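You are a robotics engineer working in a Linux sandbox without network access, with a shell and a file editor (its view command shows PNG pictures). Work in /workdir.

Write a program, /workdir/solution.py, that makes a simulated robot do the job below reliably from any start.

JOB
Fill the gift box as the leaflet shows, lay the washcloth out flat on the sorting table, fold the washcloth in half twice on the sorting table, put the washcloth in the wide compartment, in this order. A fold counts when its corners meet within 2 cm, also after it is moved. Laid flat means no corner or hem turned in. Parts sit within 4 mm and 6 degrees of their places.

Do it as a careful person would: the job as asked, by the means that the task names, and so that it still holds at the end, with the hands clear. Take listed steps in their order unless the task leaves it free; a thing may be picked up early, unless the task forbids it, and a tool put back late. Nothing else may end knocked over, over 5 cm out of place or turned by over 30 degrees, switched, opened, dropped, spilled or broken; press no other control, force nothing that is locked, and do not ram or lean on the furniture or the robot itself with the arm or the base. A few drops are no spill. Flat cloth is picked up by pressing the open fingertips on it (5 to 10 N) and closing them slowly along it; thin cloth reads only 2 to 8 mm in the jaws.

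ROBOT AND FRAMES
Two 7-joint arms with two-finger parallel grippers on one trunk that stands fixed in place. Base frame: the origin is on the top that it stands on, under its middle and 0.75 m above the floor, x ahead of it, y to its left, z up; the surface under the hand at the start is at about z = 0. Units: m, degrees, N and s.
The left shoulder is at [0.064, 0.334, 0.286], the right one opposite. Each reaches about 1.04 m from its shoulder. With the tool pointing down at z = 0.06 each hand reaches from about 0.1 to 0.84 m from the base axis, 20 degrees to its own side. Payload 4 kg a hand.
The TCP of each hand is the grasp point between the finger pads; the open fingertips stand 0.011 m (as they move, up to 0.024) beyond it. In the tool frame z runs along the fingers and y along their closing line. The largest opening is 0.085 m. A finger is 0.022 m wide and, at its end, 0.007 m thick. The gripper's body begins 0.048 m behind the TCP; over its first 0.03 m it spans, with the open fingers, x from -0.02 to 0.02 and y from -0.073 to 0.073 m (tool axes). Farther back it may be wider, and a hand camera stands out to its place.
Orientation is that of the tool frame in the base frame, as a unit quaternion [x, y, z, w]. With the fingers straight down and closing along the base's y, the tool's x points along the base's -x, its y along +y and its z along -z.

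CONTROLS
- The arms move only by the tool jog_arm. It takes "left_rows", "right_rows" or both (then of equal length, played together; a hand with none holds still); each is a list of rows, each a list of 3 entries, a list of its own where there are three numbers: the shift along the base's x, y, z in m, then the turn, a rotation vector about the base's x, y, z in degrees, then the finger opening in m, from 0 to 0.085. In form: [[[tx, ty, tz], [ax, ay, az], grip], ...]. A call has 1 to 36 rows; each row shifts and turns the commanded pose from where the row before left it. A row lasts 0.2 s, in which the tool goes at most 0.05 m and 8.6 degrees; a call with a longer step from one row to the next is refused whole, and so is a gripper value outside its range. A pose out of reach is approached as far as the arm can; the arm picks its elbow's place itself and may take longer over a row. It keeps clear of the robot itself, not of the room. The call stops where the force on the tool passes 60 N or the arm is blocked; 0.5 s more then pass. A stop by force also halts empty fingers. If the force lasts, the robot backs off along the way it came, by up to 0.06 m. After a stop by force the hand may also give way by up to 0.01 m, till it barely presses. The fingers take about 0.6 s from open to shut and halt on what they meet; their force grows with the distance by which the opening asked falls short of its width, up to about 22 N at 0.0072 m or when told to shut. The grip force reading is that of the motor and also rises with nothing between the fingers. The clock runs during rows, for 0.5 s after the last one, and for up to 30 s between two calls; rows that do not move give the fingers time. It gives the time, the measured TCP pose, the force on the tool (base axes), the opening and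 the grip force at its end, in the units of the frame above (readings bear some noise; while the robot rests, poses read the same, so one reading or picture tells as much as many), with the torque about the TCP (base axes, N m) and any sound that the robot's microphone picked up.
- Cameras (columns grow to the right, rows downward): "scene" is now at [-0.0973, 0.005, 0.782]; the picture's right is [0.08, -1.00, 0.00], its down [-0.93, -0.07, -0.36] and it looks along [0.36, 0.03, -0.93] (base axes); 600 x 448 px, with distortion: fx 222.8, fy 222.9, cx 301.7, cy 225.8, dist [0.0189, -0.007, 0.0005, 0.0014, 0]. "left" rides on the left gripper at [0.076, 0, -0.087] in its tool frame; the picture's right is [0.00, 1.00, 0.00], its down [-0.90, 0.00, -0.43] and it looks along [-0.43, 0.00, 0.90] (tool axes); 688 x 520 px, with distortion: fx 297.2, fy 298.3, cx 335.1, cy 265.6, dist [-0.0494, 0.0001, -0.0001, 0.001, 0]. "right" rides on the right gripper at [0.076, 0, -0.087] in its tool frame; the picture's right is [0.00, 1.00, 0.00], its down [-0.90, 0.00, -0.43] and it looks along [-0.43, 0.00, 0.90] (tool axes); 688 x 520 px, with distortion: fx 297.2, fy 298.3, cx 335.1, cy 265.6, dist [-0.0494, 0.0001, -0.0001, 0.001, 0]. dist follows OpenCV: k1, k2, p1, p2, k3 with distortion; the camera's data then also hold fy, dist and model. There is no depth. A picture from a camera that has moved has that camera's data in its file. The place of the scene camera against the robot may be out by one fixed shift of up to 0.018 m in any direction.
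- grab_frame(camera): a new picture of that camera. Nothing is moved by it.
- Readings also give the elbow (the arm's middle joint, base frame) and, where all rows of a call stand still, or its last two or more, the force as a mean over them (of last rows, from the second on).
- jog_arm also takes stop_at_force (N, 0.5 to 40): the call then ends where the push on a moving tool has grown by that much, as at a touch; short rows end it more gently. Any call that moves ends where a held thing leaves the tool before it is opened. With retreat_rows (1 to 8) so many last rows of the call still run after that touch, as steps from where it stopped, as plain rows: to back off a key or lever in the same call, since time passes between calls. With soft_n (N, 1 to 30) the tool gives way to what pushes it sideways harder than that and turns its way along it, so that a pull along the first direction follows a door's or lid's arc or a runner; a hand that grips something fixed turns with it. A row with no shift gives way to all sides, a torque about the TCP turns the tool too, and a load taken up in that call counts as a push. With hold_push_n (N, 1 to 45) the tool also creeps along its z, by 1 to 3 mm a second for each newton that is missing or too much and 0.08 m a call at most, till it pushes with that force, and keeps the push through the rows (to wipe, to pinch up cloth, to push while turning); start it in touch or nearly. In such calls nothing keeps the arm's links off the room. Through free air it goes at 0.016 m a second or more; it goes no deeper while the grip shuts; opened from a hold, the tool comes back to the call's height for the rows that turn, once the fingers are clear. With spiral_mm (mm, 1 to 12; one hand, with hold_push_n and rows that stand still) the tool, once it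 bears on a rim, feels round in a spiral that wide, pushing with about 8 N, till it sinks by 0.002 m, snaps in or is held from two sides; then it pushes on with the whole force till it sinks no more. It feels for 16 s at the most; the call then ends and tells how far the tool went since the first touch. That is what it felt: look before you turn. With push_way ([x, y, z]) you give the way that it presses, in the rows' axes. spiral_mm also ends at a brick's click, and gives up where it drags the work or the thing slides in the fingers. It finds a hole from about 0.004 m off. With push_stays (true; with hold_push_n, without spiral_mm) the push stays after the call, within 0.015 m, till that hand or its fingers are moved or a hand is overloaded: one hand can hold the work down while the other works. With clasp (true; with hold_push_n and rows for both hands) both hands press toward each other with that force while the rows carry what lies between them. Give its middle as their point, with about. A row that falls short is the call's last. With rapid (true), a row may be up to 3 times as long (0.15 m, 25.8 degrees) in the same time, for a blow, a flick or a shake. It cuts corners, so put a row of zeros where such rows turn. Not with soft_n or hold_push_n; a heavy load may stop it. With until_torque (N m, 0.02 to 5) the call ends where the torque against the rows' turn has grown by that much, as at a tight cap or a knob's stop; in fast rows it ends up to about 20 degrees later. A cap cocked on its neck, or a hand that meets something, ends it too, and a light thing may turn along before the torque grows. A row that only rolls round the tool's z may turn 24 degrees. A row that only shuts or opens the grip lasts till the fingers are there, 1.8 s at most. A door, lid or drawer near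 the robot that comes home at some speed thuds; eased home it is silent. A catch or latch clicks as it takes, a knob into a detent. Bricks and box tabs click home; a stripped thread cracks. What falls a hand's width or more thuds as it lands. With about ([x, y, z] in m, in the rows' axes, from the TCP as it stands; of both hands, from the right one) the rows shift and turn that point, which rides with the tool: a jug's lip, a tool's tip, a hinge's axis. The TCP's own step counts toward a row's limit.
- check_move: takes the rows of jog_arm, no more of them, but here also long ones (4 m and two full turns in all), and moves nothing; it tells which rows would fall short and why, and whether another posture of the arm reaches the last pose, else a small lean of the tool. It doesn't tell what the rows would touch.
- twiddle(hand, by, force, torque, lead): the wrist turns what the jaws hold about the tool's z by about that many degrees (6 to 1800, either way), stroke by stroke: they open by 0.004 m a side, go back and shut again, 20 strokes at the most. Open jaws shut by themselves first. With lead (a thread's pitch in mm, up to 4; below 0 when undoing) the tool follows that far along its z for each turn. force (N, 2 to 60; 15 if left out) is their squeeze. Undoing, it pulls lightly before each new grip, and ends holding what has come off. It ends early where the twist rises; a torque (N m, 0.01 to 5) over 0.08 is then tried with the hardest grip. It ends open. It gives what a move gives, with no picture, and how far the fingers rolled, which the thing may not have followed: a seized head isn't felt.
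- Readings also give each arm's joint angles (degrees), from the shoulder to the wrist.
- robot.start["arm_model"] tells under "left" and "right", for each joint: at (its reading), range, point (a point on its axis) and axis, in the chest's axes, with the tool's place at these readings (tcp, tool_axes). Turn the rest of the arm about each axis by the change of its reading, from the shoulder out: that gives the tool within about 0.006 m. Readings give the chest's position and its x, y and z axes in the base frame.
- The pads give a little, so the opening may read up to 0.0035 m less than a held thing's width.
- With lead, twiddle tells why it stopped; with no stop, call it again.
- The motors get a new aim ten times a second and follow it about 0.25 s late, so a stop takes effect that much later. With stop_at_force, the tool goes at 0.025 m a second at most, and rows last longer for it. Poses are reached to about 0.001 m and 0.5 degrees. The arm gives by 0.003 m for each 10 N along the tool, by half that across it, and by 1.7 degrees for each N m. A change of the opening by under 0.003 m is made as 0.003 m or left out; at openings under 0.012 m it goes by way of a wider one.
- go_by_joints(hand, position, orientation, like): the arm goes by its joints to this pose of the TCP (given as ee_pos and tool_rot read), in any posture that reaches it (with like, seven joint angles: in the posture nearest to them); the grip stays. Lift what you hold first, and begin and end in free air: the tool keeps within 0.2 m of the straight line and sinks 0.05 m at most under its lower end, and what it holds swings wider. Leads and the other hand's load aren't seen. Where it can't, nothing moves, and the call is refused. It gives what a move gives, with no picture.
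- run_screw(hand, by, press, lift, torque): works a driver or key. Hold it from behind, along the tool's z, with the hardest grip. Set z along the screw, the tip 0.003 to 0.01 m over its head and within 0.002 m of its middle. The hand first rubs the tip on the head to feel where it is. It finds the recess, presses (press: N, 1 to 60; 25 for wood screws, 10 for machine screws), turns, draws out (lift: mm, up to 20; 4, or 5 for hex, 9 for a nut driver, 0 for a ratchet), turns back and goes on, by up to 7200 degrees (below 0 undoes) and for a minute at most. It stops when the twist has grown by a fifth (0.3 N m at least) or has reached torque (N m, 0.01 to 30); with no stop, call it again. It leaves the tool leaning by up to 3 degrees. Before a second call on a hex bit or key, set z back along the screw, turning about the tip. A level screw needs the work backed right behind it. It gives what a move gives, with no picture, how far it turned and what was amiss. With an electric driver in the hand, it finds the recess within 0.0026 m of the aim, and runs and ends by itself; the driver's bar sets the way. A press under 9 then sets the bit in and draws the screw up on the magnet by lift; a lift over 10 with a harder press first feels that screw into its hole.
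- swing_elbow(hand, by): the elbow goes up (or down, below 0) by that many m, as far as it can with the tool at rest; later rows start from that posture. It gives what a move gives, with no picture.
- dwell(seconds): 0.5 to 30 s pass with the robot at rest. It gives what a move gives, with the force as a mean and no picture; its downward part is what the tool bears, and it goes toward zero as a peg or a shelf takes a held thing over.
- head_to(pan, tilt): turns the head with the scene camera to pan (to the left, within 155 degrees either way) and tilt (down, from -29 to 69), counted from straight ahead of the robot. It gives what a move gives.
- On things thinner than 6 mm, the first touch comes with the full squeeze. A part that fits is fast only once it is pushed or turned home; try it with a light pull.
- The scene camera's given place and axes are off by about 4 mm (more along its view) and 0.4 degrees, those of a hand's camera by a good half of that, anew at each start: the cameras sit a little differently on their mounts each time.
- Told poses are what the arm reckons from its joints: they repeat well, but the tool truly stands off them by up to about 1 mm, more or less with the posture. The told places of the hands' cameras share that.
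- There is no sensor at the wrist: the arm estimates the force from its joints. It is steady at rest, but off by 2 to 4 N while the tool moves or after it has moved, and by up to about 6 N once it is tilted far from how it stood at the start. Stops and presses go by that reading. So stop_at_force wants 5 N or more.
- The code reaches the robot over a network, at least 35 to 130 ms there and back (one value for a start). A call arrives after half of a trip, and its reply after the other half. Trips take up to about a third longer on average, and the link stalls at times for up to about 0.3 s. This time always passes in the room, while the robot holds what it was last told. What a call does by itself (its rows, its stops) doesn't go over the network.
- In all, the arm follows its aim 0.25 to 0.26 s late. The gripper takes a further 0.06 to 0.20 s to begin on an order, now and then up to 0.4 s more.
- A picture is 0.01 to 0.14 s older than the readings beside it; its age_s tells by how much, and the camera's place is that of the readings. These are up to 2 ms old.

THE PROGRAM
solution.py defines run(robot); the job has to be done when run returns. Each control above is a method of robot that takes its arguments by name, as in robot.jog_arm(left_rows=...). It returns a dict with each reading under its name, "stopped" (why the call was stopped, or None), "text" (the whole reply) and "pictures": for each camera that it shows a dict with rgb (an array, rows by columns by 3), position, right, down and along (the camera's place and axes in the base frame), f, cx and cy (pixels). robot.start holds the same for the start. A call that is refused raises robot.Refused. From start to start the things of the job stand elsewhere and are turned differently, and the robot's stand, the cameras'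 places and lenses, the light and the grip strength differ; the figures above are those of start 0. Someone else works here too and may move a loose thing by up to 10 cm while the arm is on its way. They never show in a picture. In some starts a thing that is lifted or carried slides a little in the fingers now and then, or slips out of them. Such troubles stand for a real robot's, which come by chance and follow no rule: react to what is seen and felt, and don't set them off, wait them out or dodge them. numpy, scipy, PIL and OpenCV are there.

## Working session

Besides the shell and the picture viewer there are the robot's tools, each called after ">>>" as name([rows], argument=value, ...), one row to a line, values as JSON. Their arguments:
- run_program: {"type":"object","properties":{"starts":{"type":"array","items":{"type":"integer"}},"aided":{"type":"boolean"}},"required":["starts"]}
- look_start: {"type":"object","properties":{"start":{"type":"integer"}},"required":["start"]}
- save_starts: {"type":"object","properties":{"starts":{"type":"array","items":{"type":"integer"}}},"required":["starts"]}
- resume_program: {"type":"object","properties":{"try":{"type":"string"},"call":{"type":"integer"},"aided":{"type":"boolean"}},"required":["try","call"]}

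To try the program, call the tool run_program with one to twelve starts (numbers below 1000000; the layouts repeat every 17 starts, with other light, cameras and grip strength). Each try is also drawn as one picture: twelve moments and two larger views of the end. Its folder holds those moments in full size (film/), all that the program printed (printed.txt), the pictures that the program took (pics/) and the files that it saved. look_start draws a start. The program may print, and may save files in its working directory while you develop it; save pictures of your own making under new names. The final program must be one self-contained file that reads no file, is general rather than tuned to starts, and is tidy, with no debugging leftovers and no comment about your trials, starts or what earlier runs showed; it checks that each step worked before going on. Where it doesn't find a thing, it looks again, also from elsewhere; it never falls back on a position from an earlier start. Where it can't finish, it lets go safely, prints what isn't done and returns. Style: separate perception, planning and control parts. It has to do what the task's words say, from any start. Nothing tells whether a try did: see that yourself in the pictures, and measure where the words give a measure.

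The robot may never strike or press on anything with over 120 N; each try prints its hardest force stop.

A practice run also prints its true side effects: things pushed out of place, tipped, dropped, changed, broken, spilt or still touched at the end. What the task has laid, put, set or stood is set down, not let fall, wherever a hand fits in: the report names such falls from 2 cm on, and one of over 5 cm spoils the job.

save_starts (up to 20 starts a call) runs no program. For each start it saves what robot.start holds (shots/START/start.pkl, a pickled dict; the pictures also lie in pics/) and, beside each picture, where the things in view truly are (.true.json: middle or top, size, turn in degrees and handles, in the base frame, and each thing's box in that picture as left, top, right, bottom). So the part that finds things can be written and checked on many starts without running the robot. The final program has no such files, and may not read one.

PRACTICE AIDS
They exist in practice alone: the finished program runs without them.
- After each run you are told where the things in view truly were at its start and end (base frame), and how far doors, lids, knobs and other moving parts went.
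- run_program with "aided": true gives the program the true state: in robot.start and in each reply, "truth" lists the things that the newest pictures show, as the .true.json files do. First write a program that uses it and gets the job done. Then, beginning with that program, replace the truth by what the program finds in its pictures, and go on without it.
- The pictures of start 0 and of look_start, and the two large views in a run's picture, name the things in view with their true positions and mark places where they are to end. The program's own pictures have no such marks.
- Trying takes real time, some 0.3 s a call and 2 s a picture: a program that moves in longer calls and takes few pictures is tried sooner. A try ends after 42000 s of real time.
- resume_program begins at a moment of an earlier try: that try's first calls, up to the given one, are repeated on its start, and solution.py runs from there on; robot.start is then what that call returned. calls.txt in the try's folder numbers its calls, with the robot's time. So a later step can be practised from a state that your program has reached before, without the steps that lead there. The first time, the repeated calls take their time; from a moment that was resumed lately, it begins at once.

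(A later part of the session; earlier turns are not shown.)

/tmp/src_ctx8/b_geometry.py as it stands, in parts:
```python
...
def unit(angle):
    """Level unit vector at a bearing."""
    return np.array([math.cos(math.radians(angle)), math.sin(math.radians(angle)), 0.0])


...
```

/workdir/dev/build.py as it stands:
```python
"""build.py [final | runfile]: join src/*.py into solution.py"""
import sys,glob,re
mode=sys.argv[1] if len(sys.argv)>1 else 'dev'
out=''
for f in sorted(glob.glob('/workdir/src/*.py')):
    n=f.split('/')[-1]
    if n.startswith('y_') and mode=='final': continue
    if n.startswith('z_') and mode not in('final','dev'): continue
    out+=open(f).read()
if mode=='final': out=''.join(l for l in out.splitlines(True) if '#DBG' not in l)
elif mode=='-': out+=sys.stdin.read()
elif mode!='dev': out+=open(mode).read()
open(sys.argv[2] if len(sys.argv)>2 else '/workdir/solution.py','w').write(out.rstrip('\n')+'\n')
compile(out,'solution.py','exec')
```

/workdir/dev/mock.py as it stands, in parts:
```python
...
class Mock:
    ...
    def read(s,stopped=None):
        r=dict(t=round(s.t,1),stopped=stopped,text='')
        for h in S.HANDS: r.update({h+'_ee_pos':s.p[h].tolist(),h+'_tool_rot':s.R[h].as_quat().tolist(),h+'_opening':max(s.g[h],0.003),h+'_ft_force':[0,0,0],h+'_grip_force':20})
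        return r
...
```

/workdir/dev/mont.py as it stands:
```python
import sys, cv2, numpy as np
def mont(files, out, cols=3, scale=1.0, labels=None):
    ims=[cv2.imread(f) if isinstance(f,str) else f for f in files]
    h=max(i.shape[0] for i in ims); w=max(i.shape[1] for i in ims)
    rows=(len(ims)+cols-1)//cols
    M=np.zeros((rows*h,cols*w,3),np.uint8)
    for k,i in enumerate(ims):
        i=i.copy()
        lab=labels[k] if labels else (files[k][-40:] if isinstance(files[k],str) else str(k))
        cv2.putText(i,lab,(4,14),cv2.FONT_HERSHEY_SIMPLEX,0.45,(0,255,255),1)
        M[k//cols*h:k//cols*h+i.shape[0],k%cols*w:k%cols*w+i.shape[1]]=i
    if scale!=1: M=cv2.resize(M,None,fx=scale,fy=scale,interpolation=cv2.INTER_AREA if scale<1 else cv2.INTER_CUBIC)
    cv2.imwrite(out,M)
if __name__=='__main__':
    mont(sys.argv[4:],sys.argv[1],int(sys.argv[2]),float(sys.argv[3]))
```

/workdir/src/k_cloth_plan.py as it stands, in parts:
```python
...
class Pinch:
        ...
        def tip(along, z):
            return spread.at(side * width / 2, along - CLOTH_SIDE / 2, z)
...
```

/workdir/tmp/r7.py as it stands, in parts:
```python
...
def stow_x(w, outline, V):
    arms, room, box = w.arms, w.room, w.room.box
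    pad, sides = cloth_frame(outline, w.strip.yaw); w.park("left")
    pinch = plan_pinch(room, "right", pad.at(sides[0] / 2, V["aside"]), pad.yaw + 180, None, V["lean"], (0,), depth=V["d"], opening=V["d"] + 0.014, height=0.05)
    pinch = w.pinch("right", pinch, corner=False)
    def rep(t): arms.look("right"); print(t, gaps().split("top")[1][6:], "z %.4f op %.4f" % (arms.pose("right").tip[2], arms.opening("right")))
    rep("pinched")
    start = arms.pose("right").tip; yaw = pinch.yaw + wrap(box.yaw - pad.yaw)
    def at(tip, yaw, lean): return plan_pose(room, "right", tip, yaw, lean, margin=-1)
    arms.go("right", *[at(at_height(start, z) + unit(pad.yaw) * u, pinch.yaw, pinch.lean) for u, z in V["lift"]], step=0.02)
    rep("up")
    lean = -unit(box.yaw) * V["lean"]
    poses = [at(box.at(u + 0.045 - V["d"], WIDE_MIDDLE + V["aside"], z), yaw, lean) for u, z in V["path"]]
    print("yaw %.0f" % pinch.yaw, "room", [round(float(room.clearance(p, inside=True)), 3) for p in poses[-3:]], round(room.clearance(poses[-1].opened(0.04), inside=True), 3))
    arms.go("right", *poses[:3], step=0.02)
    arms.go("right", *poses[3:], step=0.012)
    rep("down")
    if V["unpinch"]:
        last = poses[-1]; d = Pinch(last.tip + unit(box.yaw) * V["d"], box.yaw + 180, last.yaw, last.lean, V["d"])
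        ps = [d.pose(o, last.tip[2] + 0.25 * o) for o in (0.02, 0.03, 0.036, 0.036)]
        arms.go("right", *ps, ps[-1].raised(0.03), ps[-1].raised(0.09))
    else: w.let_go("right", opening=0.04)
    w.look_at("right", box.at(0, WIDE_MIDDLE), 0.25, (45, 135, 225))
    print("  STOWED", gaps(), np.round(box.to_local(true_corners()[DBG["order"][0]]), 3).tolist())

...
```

```bash
cd /workdir; for r in runs/07[4-5]_start*; do grep -v -E "  strip|unwind|->|elbow|  pinched" $r/log.txt | sed -E 's/ +/ /g' | cut -c1-170; done; python3 dev/mont.py tmp/m.jpg 4 0.5 runs/074_start130/v0{03,06,09,12}.png runs/075_start125/v0{03,06,09,12}.png
```

```text
[0] ('065_start130', {'overs': (0, 0.008, 0.016), 'inset': 0.05, 'yaw': 135, 'grip': 0.03, 'z': 0.013})
[3] STOWED gap3d 0.030 xy 0.024 top 0.046 [[0, 0, 13], [0, -5, 18], [-21, 7, 17], [-3, 1, 40]] [-0.046, -0.011, 0.013]
[4] room 0.009 from [-0.052 -0.01 0.022]
[5] pushed 0 0.021 top 0.046 [[0, 0, 13], [3, -3, 20], [-9, 14, 17], [1, 4, 44]] [-0.4 -1.2 6.7] [ 2.5 -2.8 6.6]
[6] free 0.021 top 0.048 [[0, 0, 13], [5, -1, 20], [-7, 16, 13], [2, 1, 47]] [-0.076, -0.03, 0.013] [0.528, -0.065, 0.031]
[7] room 0.007 from [-0.076 -0.026 0.023]
[8] pushed 0.008 0.018 top 0.050 [[0, 0, 13], [6, 1, 19], [-6, 15, 13], [1, 2, 50]] [-0.3 -0.8 7.3] [ 3.2 -0.8 6.1]
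[9] free 0.018 top 0.053 [[0, 0, 13], [6, -1, 19], [-6, 13, 13], [1, -1, 50]] [-0.079, -0.031, 0.013] [0.527, -0.066, 0.031]
[10] room 0.005 from [-0.079 -0.028 0.024]
[11] pushed 0.016 0.018 top 0.059 [[0, 0, 12], [7, 0, 18], [-5, 14, 12], [3, 0, 51]] [ 0.2 -0.6 6.8] [3.5 0. 5.7]
[12] free 0.023 top 0.069 [[0, 0, 12], [5, -1, 17], [-5, 14, 13], [13, 0, 63]] [-0.08, -0.032, 0.012] [0.526, -0.066, 0.031]
[0] ('065_start125', {'overs': (0, 0.008, 0.016), 'inset': 0.05, 'yaw': 135, 'grip': 0.03, 'z': 0.013})
[3] STOWED gap3d 0.033 xy 0.019 top 0.044 [[0, 0, 13], [1, 3, 19], [4, 1, 24], [19, 2, 40]] [-0.067, -0.015, 0.013]
[4] room 0.009 from [-0.061 -0.013 0.024]
[5] pushed 0 0.021 top 0.043 [[0, 0, 13], [0, 3, 20], [4, 1, 24], [20, 6, 41]] [1.2 0.5 7.2] [3.8 1.7 6.7]
[6] free 0.016 top 0.043 [[0, 0, 13], [0, 4, 19], [0, -1, 23], [15, -2, 41]] [-0.083, -0.025, 0.013] [0.528, -0.065, 0.031]
[7] room 0.007 from [-0.08 -0.025 0.024]
[8] pushed 0.008 0.017 top 0.050 [[0, 0, 13], [0, 4, 19], [0, -3, 22], [16, -2, 46]] [-0.5 3.8 5.7] [4.1 1.8 5.4]
[9] free 0.017 top 0.048 [[0, 0, 13], [0, 4, 19], [0, -3, 22], [15, -5, 46]] [-0.085, -0.027, 0.013] [0.527, -0.066, 0.031]
[10] room 0.005 from [-0.081 -0.028 0.025]
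[11] pushed 0.016 0.025 top 0.062 [[0, 0, 12], [0, 4, 18], [2, -4, 20], [24, -4, 57]] [2.1 1.7 7.2] [4.8 2.5 3.9]
[12] free 0.031 top 0.062 [[0, 0, 12], [0, 4, 18], [2, -4, 19], [29, -6, 60]] [-0.085, -0.027, 0.012] [0.526, -0.066, 0.031]
```

View /workdir/tmp/m.jpg

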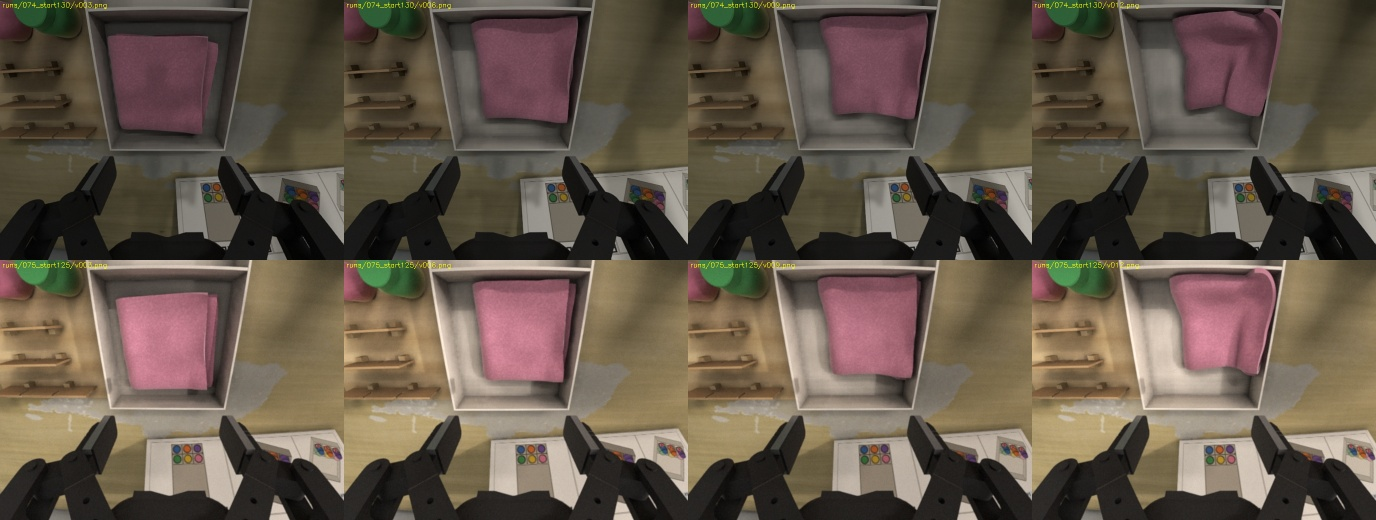

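```bash
cd /workdir && echo 0 > tmp/count; echo '[dict(run=r, aside=-0.035, lean=8, d=d, path=[(-0.1, 0.165), (-0.07, 0.15), (-0.055, 0.125), (-0.02, 0.09), (0.003, 0.05), (0.014, 0.027), (0.028, 0.022)]) for r, d in (("065_start125", 0.045), ("065_start125", 0.035), ("065_start130", 0.045), ("065_start130", 0.035))]' > tmp/jobs
cat tmp/head.py tmp/r7.py | sed 's/(0.02, 0.03, 0.036, 0.036)/(0.02, 0.028, 0.028)/' | python3 dev/build.py -
```

```text
(no output)
```

>>> resume_program(try="065_start125", call=111, aided=true)

```text
start 125: the program ran to its end; ended at 240 s after 17 calls; force stops 0; side effects: none; picture: runs/076_start125/film.png
truly, at the start (base frame, m): long strip middle [0.566, -0.481, 0.028], turned -45.0 degrees; short strip middle [0.495, -0.551, 0.028], turned -45.0 degrees; short strip middle [0.531, -0.516, 0.028], turned -45.0 degrees; pink jar middle [0.453, -0.597, 0.04], turned -7.0 degrees; yellow jar middle [0.468, -0.716, 0.04], turned 130.0 degrees; green jar middle [0.4, -0.544, 0.04], turned -32.0 degrees; purple jar middle [0.347, -0.598, 0.04], turned -107.0 degrees; orange jar middle [0.507, -0.65, 0.04], turned 18.0 degrees; blue jar middle [0.4, -0.651, 0.04], turned -82.0 degrees; washcloth middle [0.132, -0.18, 0.022], its own corners [[0.159, -0.218, 0.003], [0.134, -0.101, 0.007], [0.063, -0.196, 0.032], [0.135, -0.285, 0.003]], 27% lying open; sorting table top [0.362, -0.189, 0.0], turned -45.0 degrees; wide compartment top [0.365, -0.381, 0.01], turned -45.0 degrees; gift leaflet middle [0.423, -0.079, 0.133], turned -38.0 degrees; gift board middle [0.407, -0.498, 0.01], turned -45.0 degrees; gift box middle [0.328, -0.419, 0.031], turned -45.0 degrees
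truly, at the end (base frame, m): long strip middle [0.566, -0.481, 0.028], turned -45.0 degrees; short strip middle [0.495, -0.551, 0.028], turned -45.0 degrees; short strip middle [0.531, -0.516, 0.028], turned -45.0 degrees; pink jar middle [0.454, -0.597, 0.04], turned -7.0 degrees; yellow jar middle [0.468, -0.716, 0.04], turned 130.0 degrees; green jar middle [0.4, -0.544, 0.04], turned -32.0 degrees; purple jar middle [0.347, -0.598, 0.04], turned -107.0 degrees; orange jar middle [0.507, -0.65, 0.04], turned 18.0 degrees; blue jar middle [0.4, -0.651, 0.04], turned -82.0 degrees; washcloth middle [0.352, -0.381, 0.023], its own corners [[0.264, -0.387, 0.018], [0.263, -0.393, 0.013], [0.275, -0.407, 0.041], [0.263, -0.396, 0.018]], 26% lying open; sorting table top [0.362, -0.189, 0.0], turned -45.0 degrees; wide compartment top [0.365, -0.381, 0.01], turned -45.0 degrees; gift box middle [0.328, -0.419, 0.031], turned -45.0 degrees; gift board middle [0.407, -0.498, 0.01], turned -45.0 degrees; gift leaflet middle [0.443, -0.062, 0.133], turned -42.0 degrees
truly, parts that move: left drawer of the table slides from 0 (shut) to 310 (open) mm: 0 at the start, 0 to 0 on the way, 0 at the end
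```

>>> resume_program(try="065_start125", call=111, aided=true)

```text
start 125: the program ran to its end; ended at 240 s after 17 calls; force stops 0; side effects: none; picture: runs/077_start125/film.png
truly, at the start (base frame, m): long strip middle [0.566, -0.481, 0.028], turned -45.0 degrees; short strip middle [0.495, -0.551, 0.028], turned -45.0 degrees; short strip middle [0.531, -0.516, 0.028], turned -45.0 degrees; pink jar middle [0.453, -0.597, 0.04], turned -7.0 degrees; yellow jar middle [0.468, -0.716, 0.04], turned 130.0 degrees; green jar middle [0.4, -0.544, 0.04], turned -32.0 degrees; purple jar middle [0.347, -0.598, 0.04], turned -107.0 degrees; orange jar middle [0.507, -0.65, 0.04], turned 18.0 degrees; blue jar middle [0.4, -0.651, 0.04], turned -82.0 degrees; washcloth middle [0.132, -0.18, 0.022], its own corners [[0.159, -0.218, 0.003], [0.134, -0.101, 0.007], [0.063, -0.196, 0.032], [0.135, -0.285, 0.003]], 27% lying open; sorting table top [0.362, -0.189, 0.0], turned -45.0 degrees; wide compartment top [0.365, -0.381, 0.01], turned -45.0 degrees; gift leaflet middle [0.423, -0.079, 0.133], turned -38.0 degrees; gift board middle [0.407, -0.498, 0.01], turned -45.0 degrees; gift box middle [0.328, -0.419, 0.031], turned -45.0 degrees
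truly, at the end (base frame, m): long strip middle [0.566, -0.481, 0.028], turned -45.0 degrees; short strip middle [0.495, -0.551, 0.028], turned -45.0 degrees; short strip middle [0.531, -0.516, 0.028], turned -45.0 degrees; pink jar middle [0.454, -0.597, 0.04], turned -7.0 degrees; yellow jar middle [0.468, -0.716, 0.04], turned 130.0 degrees; green jar middle [0.4, -0.544, 0.04], turned -32.0 degrees; purple jar middle [0.347, -0.598, 0.04], turned -107.0 degrees; orange jar middle [0.507, -0.65, 0.04], turned 18.0 degrees; blue jar middle [0.4, -0.651, 0.04], turned -82.0 degrees; washcloth middle [0.352, -0.383, 0.022], its own corners [[0.262, -0.389, 0.018], [0.264, -0.396, 0.013], [0.276, -0.402, 0.039], [0.26, -0.394, 0.021]], 26% lying open; sorting table top [0.362, -0.189, 0.0], turned -45.0 degrees; wide compartment top [0.365, -0.381, 0.01], turned -45.0 degrees; gift box middle [0.328, -0.419, 0.031], turned -45.0 degrees; gift board middle [0.407, -0.498, 0.01], turned -45.0 degrees; gift leaflet middle [0.443, -0.062, 0.133], turned -42.0 degrees
truly, parts that move: left drawer of the table slides from 0 (shut) to 310 (open) mm: 0 at the start, 0 to 0 on the way, 0 at the end
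```

>>> resume_program(try="065_start130", call=175, aided=true)

```text
start 130: the program ran to its end; ended at 354 s after 17 calls; force stops 0; side effects: none; picture: runs/078_start130/film.png
truly, at the start (base frame, m): long strip middle [0.566, -0.481, 0.028], turned -45.0 degrees; short strip middle [0.495, -0.551, 0.028], turned -45.0 degrees; short strip middle [0.531, -0.516, 0.028], turned -45.0 degrees; pink jar middle [0.453, -0.597, 0.04], turned -7.0 degrees; yellow jar middle [0.453, -0.704, 0.04], turned -57.0 degrees; green jar middle [0.4, -0.544, 0.04], turned -32.0 degrees; purple jar middle [0.347, -0.598, 0.04], turned -107.0 degrees; orange jar middle [0.525, -0.655, 0.04], turned -140.0 degrees; blue jar middle [0.4, -0.651, 0.04], turned -82.0 degrees; washcloth middle [0.112, -0.118, 0.021], its own corners [[0.148, -0.15, 0.003], [0.105, -0.043, 0.007], [0.041, -0.136, 0.032], [0.122, -0.224, 0.003]], 28% lying open; sorting table top [0.362, -0.189, 0.0], turned -45.0 degrees; wide compartment top [0.365, -0.381, 0.01], turned -45.0 degrees; gift leaflet middle [0.394, -0.023, 0.133], turned -41.0 degrees; gift board middle [0.407, -0.498, 0.01], turned -45.0 degrees; gift box middle [0.328, -0.419, 0.031], turned -45.0 degrees; teal t-shirt middle [0.607, -0.788, 0.037], its own corners (two of the hem, then the upper outer ends) [[0.662, -0.845, 0.002], [0.603, -0.801, 0.001], [0.638, -0.688, 0.001], [0.586, -0.885, 0.001]], the middle of its top edge [0.557, -0.72, 0.005], 19% lying open
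truly, at the end (base frame, m): long strip middle [0.566, -0.481, 0.028], turned -45.0 degrees; short strip middle [0.495, -0.551, 0.028], turned -45.0 degrees; short strip middle [0.531, -0.516, 0.028], turned -45.0 degrees; pink jar middle [0.454, -0.597, 0.04], turned -7.0 degrees; green jar middle [0.4, -0.544, 0.04], turned -32.0 degrees; purple jar middle [0.347, -0.598, 0.04], turned -107.0 degrees; orange jar middle [0.525, -0.655, 0.04], turned -140.0 degrees; washcloth middle [0.36, -0.389, 0.022], its own corners [[0.27, -0.401, 0.019], [0.269, -0.399, 0.013], [0.282, -0.41, 0.038], [0.27, -0.393, 0.023]], 26% lying open; sorting table top [0.362, -0.189, 0.0], turned -45.0 degrees; wide compartment top [0.365, -0.381, 0.01], turned -45.0 degrees; gift box middle [0.328, -0.419, 0.031], turned -45.0 degrees; gift board middle [0.407, -0.498, 0.01], turned -45.0 degrees; gift leaflet middle [0.395, -0.023, 0.133], turned -41.0 degrees
truly, parts that move: left drawer of the table slides from 0 (shut) to 310 (open) mm: 0 at the start, 0 to 0 on the way, 0 at the end
```

>>> resume_program(try="065_start130", call=175, aided=true)

```text
start 130: the program ran to its end; ended at 356 s after 17 calls; force stops 0; side effects: none; picture: runs/079_start130/film.png
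truly, at the start (base frame, m): long strip middle [0.566, -0.481, 0.028], turned -45.0 degrees; short strip middle [0.495, -0.551, 0.028], turned -45.0 degrees; short strip middle [0.531, -0.516, 0.028], turned -45.0 degrees; pink jar middle [0.453, -0.597, 0.04], turned -7.0 degrees; yellow jar middle [0.453, -0.704, 0.04], turned -57.0 degrees; green jar middle [0.4, -0.544, 0.04], turned -32.0 degrees; purple jar middle [0.347, -0.598, 0.04], turned -107.0 degrees; orange jar middle [0.525, -0.655, 0.04], turned -140.0 degrees; blue jar middle [0.4, -0.651, 0.04], turned -82.0 degrees; washcloth middle [0.112, -0.118, 0.021], its own corners [[0.148, -0.15, 0.003], [0.105, -0.043, 0.007], [0.041, -0.136, 0.032], [0.122, -0.224, 0.003]], 28% lying open; sorting table top [0.362, -0.189, 0.0], turned -45.0 degrees; wide compartment top [0.365, -0.381, 0.01], turned -45.0 degrees; gift leaflet middle [0.394, -0.023, 0.133], turned -41.0 degrees; gift board middle [0.407, -0.498, 0.01], turned -45.0 degrees; gift box middle [0.328, -0.419, 0.031], turned -45.0 degrees; teal t-shirt middle [0.607, -0.788, 0.037], its own corners (two of the hem, then the upper outer ends) [[0.662, -0.845, 0.002], [0.603, -0.801, 0.001], [0.638, -0.688, 0.001], [0.586, -0.885, 0.001]], the middle of its top edge [0.557, -0.72, 0.005], 19% lying open
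truly, at the end (base frame, m): long strip middle [0.566, -0.481, 0.028], turned -45.0 degrees; short strip middle [0.495, -0.551, 0.028], turned -45.0 degrees; short strip middle [0.531, -0.516, 0.028], turned -45.0 degrees; pink jar middle [0.453, -0.597, 0.04], turned -7.0 degrees; green jar middle [0.4, -0.544, 0.04], turned -32.0 degrees; purple jar middle [0.347, -0.598, 0.04], turned -107.0 degrees; orange jar middle [0.525, -0.655, 0.04], turned -140.0 degrees; washcloth middle [0.361, -0.385, 0.023], its own corners [[0.271, -0.387, 0.018], [0.275, -0.388, 0.013], [0.278, -0.398, 0.038], [0.27, -0.38, 0.021]], 27% lying open; sorting table top [0.362, -0.189, 0.0], turned -45.0 degrees; wide compartment top [0.365, -0.381, 0.01], turned -45.0 degrees; gift box middle [0.328, -0.419, 0.031], turned -45.0 degrees; gift board middle [0.407, -0.498, 0.01], turned -45.0 degrees; gift leaflet middle [0.395, -0.023, 0.133], turned -41.0 degrees
truly, parts that move: left drawer of the table slides from 0 (shut) to 310 (open) mm: 0 at the start, 0 to 0 on the way, 0 at the end
```

```bash
cd /workdir; for r in runs/07[6-9]_start*; do grep -v -E "  strip|unwind|->|elbow|run|table" $r/log.txt | sed -E 's/ +/ /g' | cut -c1-130; done
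```

```text
[2] pinched right z 0.0090 op 0.0105 gf 40.4 lean [-11. 4. 0.] c2:85mm
[3] pinched [[0, 0, 3], [-8, 5, 7], [-7, 2, 13], [9, 8, 31]] z 0.0100 op 0.0105
[4] up [[0, 0, 53], [-17, -6, 60], [-17, -8, 73], [-49, -13, 98]] z 0.1677 op 0.0095
[4] yaw 227 room [0.039, 0.016, 0.011] 0.004
[5] down [[0, 0, 13], [-3, 5, 18], [3, -2, 18], [20, -1, 42]] z 0.0233 op 0.0095
[6] STOWED gap3d 0.033 xy 0.023 top 0.047 [[0, 0, 13], [-4, 5, 18], [2, -2, 18], [18, -1, 41]] [-0.064, -0.028, 0.013]
[2] pinched right z 0.0084 op 0.0085 gf 42.0 lean [-11. 4. 0.] c2:98mm
[3] pinched [[0, 0, 3], [-9, 5, 7], [-10, 3, 13], [5, 11, 30]] z 0.0110 op 0.0085
[4] up [[0, 0, 48], [-15, -7, 56], [-13, -9, 67], [-47, -6, 91]] z 0.1660 op 0.0082
[4] yaw 227 room [0.039, 0.016, 0.011] 0.002
[5] down [[0, 0, 13], [-5, 4, 18], [-4, -2, 21], [12, 5, 39]] z 0.0237 op 0.0082
[6] STOWED gap3d 0.029 xy 0.019 top 0.047 [[0, 0, 13], [-7, 3, 18], [-5, -2, 21], [12, 4, 39]] [-0.062, -0.029, 0.013]
[2] pinched right z 0.0092 op 0.01 gf 39.7 lean [-12. 3. 0.] c2:83mm
[3] pinched [[0, 0, 3], [0, -5, 8], [-9, -1, 8], [5, 1, 29]] z 0.0112 op 0.0100
[4] up [[0, 0, 55], [-13, -11, 69], [-20, -5, 75], [-36, -12, 101]] z 0.1676 op 0.0096
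[4] yaw 232 room [0.039, 0.016, 0.011] 0.004
[5] down [[0, 0, 13], [2, 0, 19], [-3, 5, 23], [11, 5, 38]] z 0.0236 op 0.0096
[6] STOWED gap3d 0.030 xy 0.020 top 0.049 [[0, 0, 13], [2, -1, 19], [-3, 5, 23], [17, 1, 38]] [-0.056, -0.028, 0.013]
[2] pinched right z 0.0088 op 0.0084 gf 41.4 lean [-12. 3. 0.] c2:94mm
[3] pinched [[0, 0, 3], [0, -5, 8], [-8, 0, 8], [7, 1, 28]] z 0.0111 op 0.0084
[4] up [[0, 0, 50], [-10, -12, 56], [-19, -9, 60], [-31, -20, 90]] z 0.1679 op 0.0084
[4] yaw 232 room [0.039, 0.016, 0.011] 0.002
[5] down [[0, 0, 13], [-4, -1, 18], [-10, 3, 21], [9, -4, 38]] z 0.0236 op 0.0084
[6] STOWED gap3d 0.027 xy 0.019 top 0.046 [[0, 0, 13], [-4, -2, 18], [-9, 2, 21], [9, -5, 38]] [-0.059, -0.016, 0.013]
```

```bash
cd /workdir && python3 - <<'EOF'
s=open('tmp/r7.py').read()
s=s.replace('''    lean = -unit(box.yaw) * V["lean"]
''','')
s=s.replace('''z), yaw, lean) for u, z in V["path"]]''','''z), yaw, unit(box.yaw) * l) for u, z, l in V["path"]]''')
s=s.replace('last.tip[2] + 0.25 * o) for o in (0.02, 0.03, 0.036, 0.036)','last.tip[2] + 0.1 * o) for o in (0.02, 0.028, 0.028)')
s=s.replace('    rep("pinched")\n','').replace('    rep("up")\n','')
open('tmp/r7.py','w').write(s)
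EOF
echo 0 > tmp/count; echo '[dict(run=r, aside=-0.035, lean=8, d=0.035, path=[(-0.1, 0.165, -8), (-0.07, 0.15, -8), (-0.055, 0.125, -8), (-0.02, 0.09, 0), (0.0, 0.05, 10), (0.012, 0.028, 20), (0.026, 0.023, 20)]) for r in ("065_start125", "065_start130")]' > tmp/jobs
cat tmp/head.py tmp/r7.py | python3 dev/build.py -
```

```text
(no output)
```

>>> resume_program(try="065_start125", call=111, aided=true)

```text
start 125: the program ran to its end; ended at 240 s after 15 calls; force stops 0; side effects: none; picture: runs/080_start125/film.png
truly, at the start (base frame, m): long strip middle [0.566, -0.481, 0.028], turned -45.0 degrees; short strip middle [0.495, -0.551, 0.028], turned -45.0 degrees; short strip middle [0.531, -0.516, 0.028], turned -45.0 degrees; pink jar middle [0.453, -0.597, 0.04], turned -7.0 degrees; yellow jar middle [0.468, -0.716, 0.04], turned 130.0 degrees; green jar middle [0.4, -0.544, 0.04], turned -32.0 degrees; purple jar middle [0.347, -0.598, 0.04], turned -107.0 degrees; orange jar middle [0.507, -0.65, 0.04], turned 18.0 degrees; blue jar middle [0.4, -0.651, 0.04], turned -82.0 degrees; washcloth middle [0.132, -0.18, 0.022], its own corners [[0.159, -0.218, 0.003], [0.134, -0.101, 0.007], [0.063, -0.196, 0.032], [0.135, -0.285, 0.003]], 27% lying open; sorting table top [0.362, -0.189, 0.0], turned -45.0 degrees; wide compartment top [0.365, -0.381, 0.01], turned -45.0 degrees; gift leaflet middle [0.423, -0.079, 0.133], turned -38.0 degrees; gift board middle [0.407, -0.498, 0.01], turned -45.0 degrees; gift box middle [0.328, -0.419, 0.031], turned -45.0 degrees
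truly, at the end (base frame, m): long strip middle [0.566, -0.481, 0.028], turned -45.0 degrees; short strip middle [0.495, -0.551, 0.028], turned -45.0 degrees; short strip middle [0.531, -0.516, 0.028], turned -45.0 degrees; pink jar middle [0.454, -0.597, 0.04], turned -7.0 degrees; green jar middle [0.4, -0.544, 0.04], turned -32.0 degrees; purple jar middle [0.347, -0.598, 0.04], turned -107.0 degrees; orange jar middle [0.507, -0.65, 0.04], turned 18.0 degrees; washcloth middle [0.348, -0.38, 0.023], its own corners [[0.26, -0.387, 0.018], [0.263, -0.397, 0.013], [0.274, -0.407, 0.045], [0.256, -0.39, 0.022]], 27% lying open; sorting table top [0.362, -0.189, 0.0], turned -45.0 degrees; wide compartment top [0.365, -0.381, 0.01], turned -45.0 degrees; gift box middle [0.328, -0.419, 0.031], turned -45.0 degrees; gift board middle [0.407, -0.498, 0.01], turned -45.0 degrees; gift leaflet middle [0.443, -0.062, 0.133], turned -42.0 degrees
truly, parts that move: left drawer of the table slides from 0 (shut) to 310 (open) mm: 0 at the start, 0 to 0 on the way, 0 at the end
```

>>> resume_program(try="065_start130", call=175, aided=true)

```text
start 130: the program ran to its end; ended at 354 s after 15 calls; force stops 0; side effects: none; picture: runs/081_start130/film.png
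truly, at the start (base frame, m): long strip middle [0.566, -0.481, 0.028], turned -45.0 degrees; short strip middle [0.495, -0.551, 0.028], turned -45.0 degrees; short strip middle [0.531, -0.516, 0.028], turned -45.0 degrees; pink jar middle [0.453, -0.597, 0.04], turned -7.0 degrees; yellow jar middle [0.453, -0.704, 0.04], turned -57.0 degrees; green jar middle [0.4, -0.544, 0.04], turned -32.0 degrees; purple jar middle [0.347, -0.598, 0.04], turned -107.0 degrees; orange jar middle [0.525, -0.655, 0.04], turned -140.0 degrees; blue jar middle [0.4, -0.651, 0.04], turned -82.0 degrees; washcloth middle [0.112, -0.118, 0.021], its own corners [[0.148, -0.15, 0.003], [0.105, -0.043, 0.007], [0.041, -0.136, 0.032], [0.122, -0.224, 0.003]], 28% lying open; sorting table top [0.362, -0.189, 0.0], turned -45.0 degrees; wide compartment top [0.365, -0.381, 0.01], turned -45.0 degrees; gift leaflet middle [0.394, -0.023, 0.133], turned -41.0 degrees; gift board middle [0.407, -0.498, 0.01], turned -45.0 degrees; gift box middle [0.328, -0.419, 0.031], turned -45.0 degrees; teal t-shirt middle [0.607, -0.788, 0.037], its own corners (two of the hem, then the upper outer ends) [[0.662, -0.845, 0.002], [0.603, -0.801, 0.001], [0.638, -0.688, 0.001], [0.586, -0.885, 0.001]], the middle of its top edge [0.557, -0.72, 0.005], 19% lying open
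truly, at the end (base frame, m): long strip middle [0.566, -0.481, 0.028], turned -45.0 degrees; short strip middle [0.495, -0.551, 0.028], turned -45.0 degrees; short strip middle [0.531, -0.516, 0.028], turned -45.0 degrees; pink jar middle [0.454, -0.597, 0.04], turned -7.0 degrees; green jar middle [0.4, -0.544, 0.04], turned -32.0 degrees; washcloth middle [0.362, -0.386, 0.023], its own corners [[0.273, -0.393, 0.018], [0.276, -0.395, 0.013], [0.28, -0.4, 0.038], [0.272, -0.386, 0.02]], 26% lying open; sorting table top [0.362, -0.189, 0.0], turned -45.0 degrees; wide compartment top [0.365, -0.381, 0.01], turned -45.0 degrees; gift box middle [0.328, -0.419, 0.031], turned -45.0 degrees; gift board middle [0.407, -0.498, 0.01], turned -45.0 degrees; gift leaflet middle [0.395, -0.023, 0.133], turned -41.0 degrees
truly, parts that move: left drawer of the table slides from 0 (shut) to 310 (open) mm: 0 at the start, 0 to 0 on the way, 0 at the end
```

```bash
cd /workdir; for r in runs/08[01]_start*; do grep -v -E "  strip|unwind|->|elbow|run|table" $r/log.txt | sed -E 's/ +/ /g' | cut -c1-130; done
```

```text
[2] pinched right z 0.0086 op 0.0088 gf 31.5 lean [-11. 4. 0.] c2:97mm
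[2] yaw 228 room [0.039, 0.016, 0.011] 0.008
[3] down [[0, 0, 13], [-10, 4, 19], [-11, -1, 23], [12, -1, 44]] z 0.0251 op 0.0075
[4] STOWED gap3d 0.037 xy 0.025 top 0.057 [[0, 0, 13], [-10, 5, 18], [-10, 0, 22], [15, 1, 45]] [-0.062, -0.03, 0.013]
[2] pinched right z 0.0085 op 0.0084 gf 41.9 lean [-12. 3. 0.] c2:95mm
[2] yaw 232 room [0.039, 0.016, 0.011] 0.008
[3] down [[0, 0, 13], [-3, -1, 18], [-9, 4, 20], [7, -1, 38]] z 0.0245 op 0.0079
[4] STOWED gap3d 0.026 xy 0.016 top 0.046 [[0, 0, 13], [-3, -1, 18], [-9, 3, 20], [7, -1, 38]] [-0.054, -0.02, 0.013]
```

```bash
cd /workdir; wc -l src/*.py; cat src/a_head.py; cat src/c_control.py
```

```text
    44 src/a_head.py
   158 src/b_geometry.py
   178 src/c_control.py
   113 src/d_view.py
   151 src/e_shapes.py
   151 src/f_parts.py
   146 src/h_cloth_seen.py
   162 src/j_room.py
   137 src/k_box_plan.py
   298 src/k_cloth_plan.py
    92 src/n_worker.py
   198 src/o_box_job.py
   342 src/p_cloth_job.py
    78 src/y_debug.py
    19 src/z_main.py
  2267 total
"""Fill the gift box as its leaflet shows, then flatten, fold and pack the washcloth.

Parts: geometry, control (Arms), perception (views, box, parts, leaflet, cloth), planning
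(Room and the plan_* functions) and the job itself. Units are metres, degrees and newtons.
"""
import copy
import itertools
import math
from contextlib import suppress
from dataclasses import dataclass, replace
from functools import cached_property, lru_cache

import cv2
import numpy as np
from scipy import ndimage
from scipy.optimize import least_squares, linear_sum_assignment
from scipy.spatial.transform import Rotation

HANDS = ("left", "right")
OTHER = {"left": "right", "right": "left"}

# The robot's own build.
SHOULDER = {"left": np.array([0.06, 0.33, 0.286]), "right": np.array([0.06, -0.33, 0.286])}
UPPER_ARM, FOREARM, WRIST_TO_TCP = 0.4208, 0.3143, 0.3095
POST_RADIUS = 0.046
WIDE_OPEN = 0.085
CAMERA_OFFSET, CAMERA_HEIGHT = 0.076, 0.087

# The things of the job.
BOX_HALF = np.array([0.089, 0.1425])
BOX_FLOOR, BOX_RIM, BOX_WALL = 0.010, 0.056, 0.003
DIVIDER, WIDE_MIDDLE, NARROW_MIDDLE = -0.034, 0.0535, -0.0875
BOARD_TOP = 0.006
LONG_STRIP, SHORT_STRIP, STRIP_HEIGHT, STRIP_THICKNESS = 0.170, 0.102, 0.04, 0.003
HOLDER_FLOOR, SLOT_OFFSET = 0.008, 0.029
JAR_RADIUS, JAR_HEIGHT, LID_RADIUS = 0.0225, 0.067, 0.0185
LEAFLET_HALF_WIDTH, LEAFLET_DEPTH, LEAFLET_RIDGE, LEAFLET_HEIGHT = 0.21, 0.193, 0.157, 0.265
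CLOTH_SIDE = 0.264


class Failed(Exception):
    """A step did not work out; the text says which."""


# ======================================================================================
# Control
# ======================================================================================

class Stopped(Failed):
    """A move ended before its goal."""


class Arms:
    """Moves the hands through poses and keeps the latest readings."""

    ROWS_PER_CALL = 36
    TURN_PER_ROW = 8.0
    ARRIVED = 0.02

    def __init__(self, robot):
        self.robot = robot
        self.reading = robot.start
        self.mount = {camera: np.zeros(6) for camera in (*HANDS, "scene")}
        self.cast = {camera: np.ones(3) for camera in (*HANDS, "scene")}
        self.grip = {hand: min(self.opening(hand), WIDE_OPEN) for hand in HANDS}
        self.yaw = dict.fromkeys(HANDS, 0.0)
        self.yaw = {hand: wound(hand, self.pose(hand)).yaw for hand in HANDS}
        self.aim = {hand: self.pose(hand) for hand in HANDS}

    def pose(self, hand):
        rot = Rotation.from_quat(self.reading[hand + "_tool_rot"]).as_matrix()
        return Pose.from_rotation(self.reading[hand + "_ee_pos"], rot, self.yaw[hand],
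                                  self.grip[hand])

    def commanded(self, hand):
        """Where the next rows start: the last aim, unless the hand is plainly somewhere else."""
        aim, now = self.aim[hand], self.pose(hand)
        near = math.dist(aim.p, now.p) < 0.0012 and np.linalg.norm(turn_between(aim, now)) < 0.7
        return aim.opened(now.grip) if near else now

    def opening(self, hand):
        return self.reading[hand + "_opening"]

    def force(self, hand):
        return np.array(self.reading[hand + "_ft_force"])

    def tips_apart(self):
        return np.linalg.norm(self.pose("left").tip - self.pose("right").tip)

    def look(self, camera):
        reply = self.robot.grab_frame(camera=camera)
        log_picture(self, camera, reply) #DBG
        return View(reply["pictures"][camera], self.cast[camera]).remounted(self.mount[camera])

    def wait(self, seconds):
        self.reading = self.robot.dwell(seconds=seconds)

    def _steps(self, paths, step):
        """Cut the hands' paths, played leg by leg together, into poses one row apart."""
        steps = {hand: [self.commanded(hand)] for hand in paths}
        for leg in zip(*paths.values()):
            starts = [poses[-1] for poses in steps.values()]
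            count = max(math.ceil(max(
                np.linalg.norm(b.p - a.p) / step, 1e-6,
                math.hypot(abs(b.yaw - a.yaw) + 0.1 * np.linalg.norm(np.subtract(b.lean, a.lean)),
                           np.linalg.norm(np.subtract(b.lean, a.lean))) / self.TURN_PER_ROW))
                for a, b in zip(starts, leg))
            for poses, a, b in zip(steps.values(), starts, leg):
                poses += [a.blend(b, (k + 1) / count) for k in range(count)]
        return steps

    @staticmethod
    def _rows(poses):
        return [[(b.p - a.p).tolist(), turn_between(a, b).tolist(), float(b.grip)]
                for a, b in zip(poses, poses[1:])]

    def _play(self, steps, **options):
        """One call. Returns why it ended early, or None."""
        rows = {hand + "_rows": self._rows(poses) for hand, poses in steps.items()}
        self.reading = self.robot.jog_arm(**rows, **options)
        trouble = self.reading["stopped"]
        for hand, poses in steps.items():
            now = self.pose(hand)
            nearest = min(poses[::-1], key=lambda q: np.linalg.norm(q.p - now.p)
                          + 0.002 * abs(wrap(q.yaw - now.yaw)))
            self.yaw[hand] = nearest.yaw
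            self.aim[hand] = self.pose(hand) if trouble else poses[-1]
            self.grip[hand] = nearest.grip if trouble else poses[-1].grip
            slack = 0.3 if "out of reach" in self.reading["text"] else 1.0
            if not trouble and (np.linalg.norm(poses[-1].p - now.p) > self.ARRIVED * slack
                                or np.linalg.norm(turn_between(now, poses[-1])) > 12 * slack):
                trouble = f"the {hand} arm fell short"
        log_jog(self, steps, trouble) #DBG
        return trouble

    def move(self, paths, step=0.045, **options):
        """Follow `paths` ({hand: [poses]}) at `step` metres a row; raises Stopped."""
        steps = self._steps(paths, step)
        for first in range(0, len(next(iter(steps.values()))) - 1, self.ROWS_PER_CALL):
            trouble = self._play({hand: poses[first:first + self.ROWS_PER_CALL + 1]
                                  for hand, poses in steps.items()}, **options)
            if trouble:
                raise Stopped(trouble)

    def go(self, hand, *poses, step=0.045, **options):
        self.move({hand: list(poses)}, step, **options)

    def probe(self, goals, force=5.0, step=0.02):
        """Creep toward `goals` ({hand: pose}); True if a hand met resistance on the way."""
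        return self._feel({hand: [goal] for hand, goal in goals.items()}, force, step)

    def creep(self, hand, poses, force, step=0.02):
        """Like probe, for one hand along several poses."""
        return self._feel({hand: poses}, force, step)

    def _feel(self, paths, force, step):
        try:
            self.move(paths, step, stop_at_force=force)
        except Stopped:
            if not self.reading["stopped"]:
                raise
            return True
        return False

    def trim(self, hand):
        """Make up for what the hand lags behind its aim, sideways and in yaw."""
        aim, now = self.commanded(hand), self.pose(hand)
        self.go(hand, replace(aim, p=aim.p + at_height(aim.p - now.p, 0), yaw=2 * aim.yaw - now.yaw))
        self.aim[hand] = aim
        print("   trim", np.round(ab((aim.p - now.p) * 1e3), 1), "%.2f" % (aim.yaw - now.yaw), "->", np.round(ab((aim.p - self.pose(hand).p) * 1e3), 1), "%.2f" % (aim.yaw - self.pose(hand).yaw)) #DBG

    def press(self, hand, poses, force):
        """Play `poses`, one to a row, while the hand bears on what is under it."""
        now = self.pose(hand)
        poses = [pose.shifted(now.p - poses[0].p) for pose in poses]
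        rows = [[(b.tip - a.tip).tolist(), [0.0, 0.0, 0.0], float(b.grip)]
                for a, b in zip(poses[:1] * 2 + poses, poses[:1] + poses)]
        self.reading = self.robot.jog_arm(**{hand + "_rows": rows}, hold_push_n=force)
        self.grip[hand] = poses[-1].grip

    def raise_elbow(self, hand):
        """The elbow drifts over many moves, which would run the shoulder into its stop."""
        drift = math.dist(self.reading[hand + "_elbow"], highest_elbow(hand, self.pose(hand)))
        if drift > 0.08:
            before = self.reading[hand + "_joint angles"] #DBG
            self.reading = self.robot.swing_elbow(hand=hand, by=0.3)
            print("   elbow", hand, "%.3f -> %.3f" % (drift, math.dist(self.reading[hand + "_elbow"], highest_elbow(hand, self.pose(hand)))), before, self.reading[hand + "_joint angles"], ab(self.pose(hand).p)) #DBG

    def unwind(self, hand, pose):
        """Go to `pose` by the joints if the arm has rolled over; only for hands in free air."""
        there = math.dist(self.pose(hand).p, pose.p) < self.ARRIVED
        if there and abs(self.reading[hand + "_joint angles"][2]) < 45:
            return
        sign, way = (1 if hand == "right" else -1), wrist_bearing(hand, pose)
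        print("   unwind", hand, self.reading[hand + "_joint angles"]) #DBG
        try:
            self.reading = self.robot.go_by_joints(
                hand=hand, position=pose.p.tolist(),
                orientation=Rotation.from_matrix(pose.rot).as_quat().tolist(),
                like=[sign * way, 18, 0, 93, 0, 71, sign * (pose.yaw - way - 180)])
        except self.robot.Refused as refusal:
            raise Stopped(str(refusal)) from refusal
        print("   ->", self.reading[hand + "_joint angles"]) #DBG
        self.yaw[hand] = pose.yaw
        self.aim[hand] = self.pose(hand)

    def set_grip(self, hand, opening):
        self.go(hand, self.commanded(hand).opened(opening))

    def can_follow(self, paths):
        """Ask the robot whether the paths are in reach and clear of its own body."""
        steps = self._steps(paths, 0.045)
        count = len(next(iter(steps.values()))) - 1
        picks = np.unique(np.linspace(0, count, min(count, 24) + 1).round().astype(int))
        rows = {hand + "_rows": self._rows([poses[k] for k in picks])
                for hand, poses in steps.items()}
        text = self.robot.check_move(**rows)["text"] #DBG
        if "every row is in reach" not in text: print("   check:", text[:260]) #DBG
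        return "every row is in reach" in text #DBG
        return "every row is in reach" in self.robot.check_move(**rows)["text"]
```

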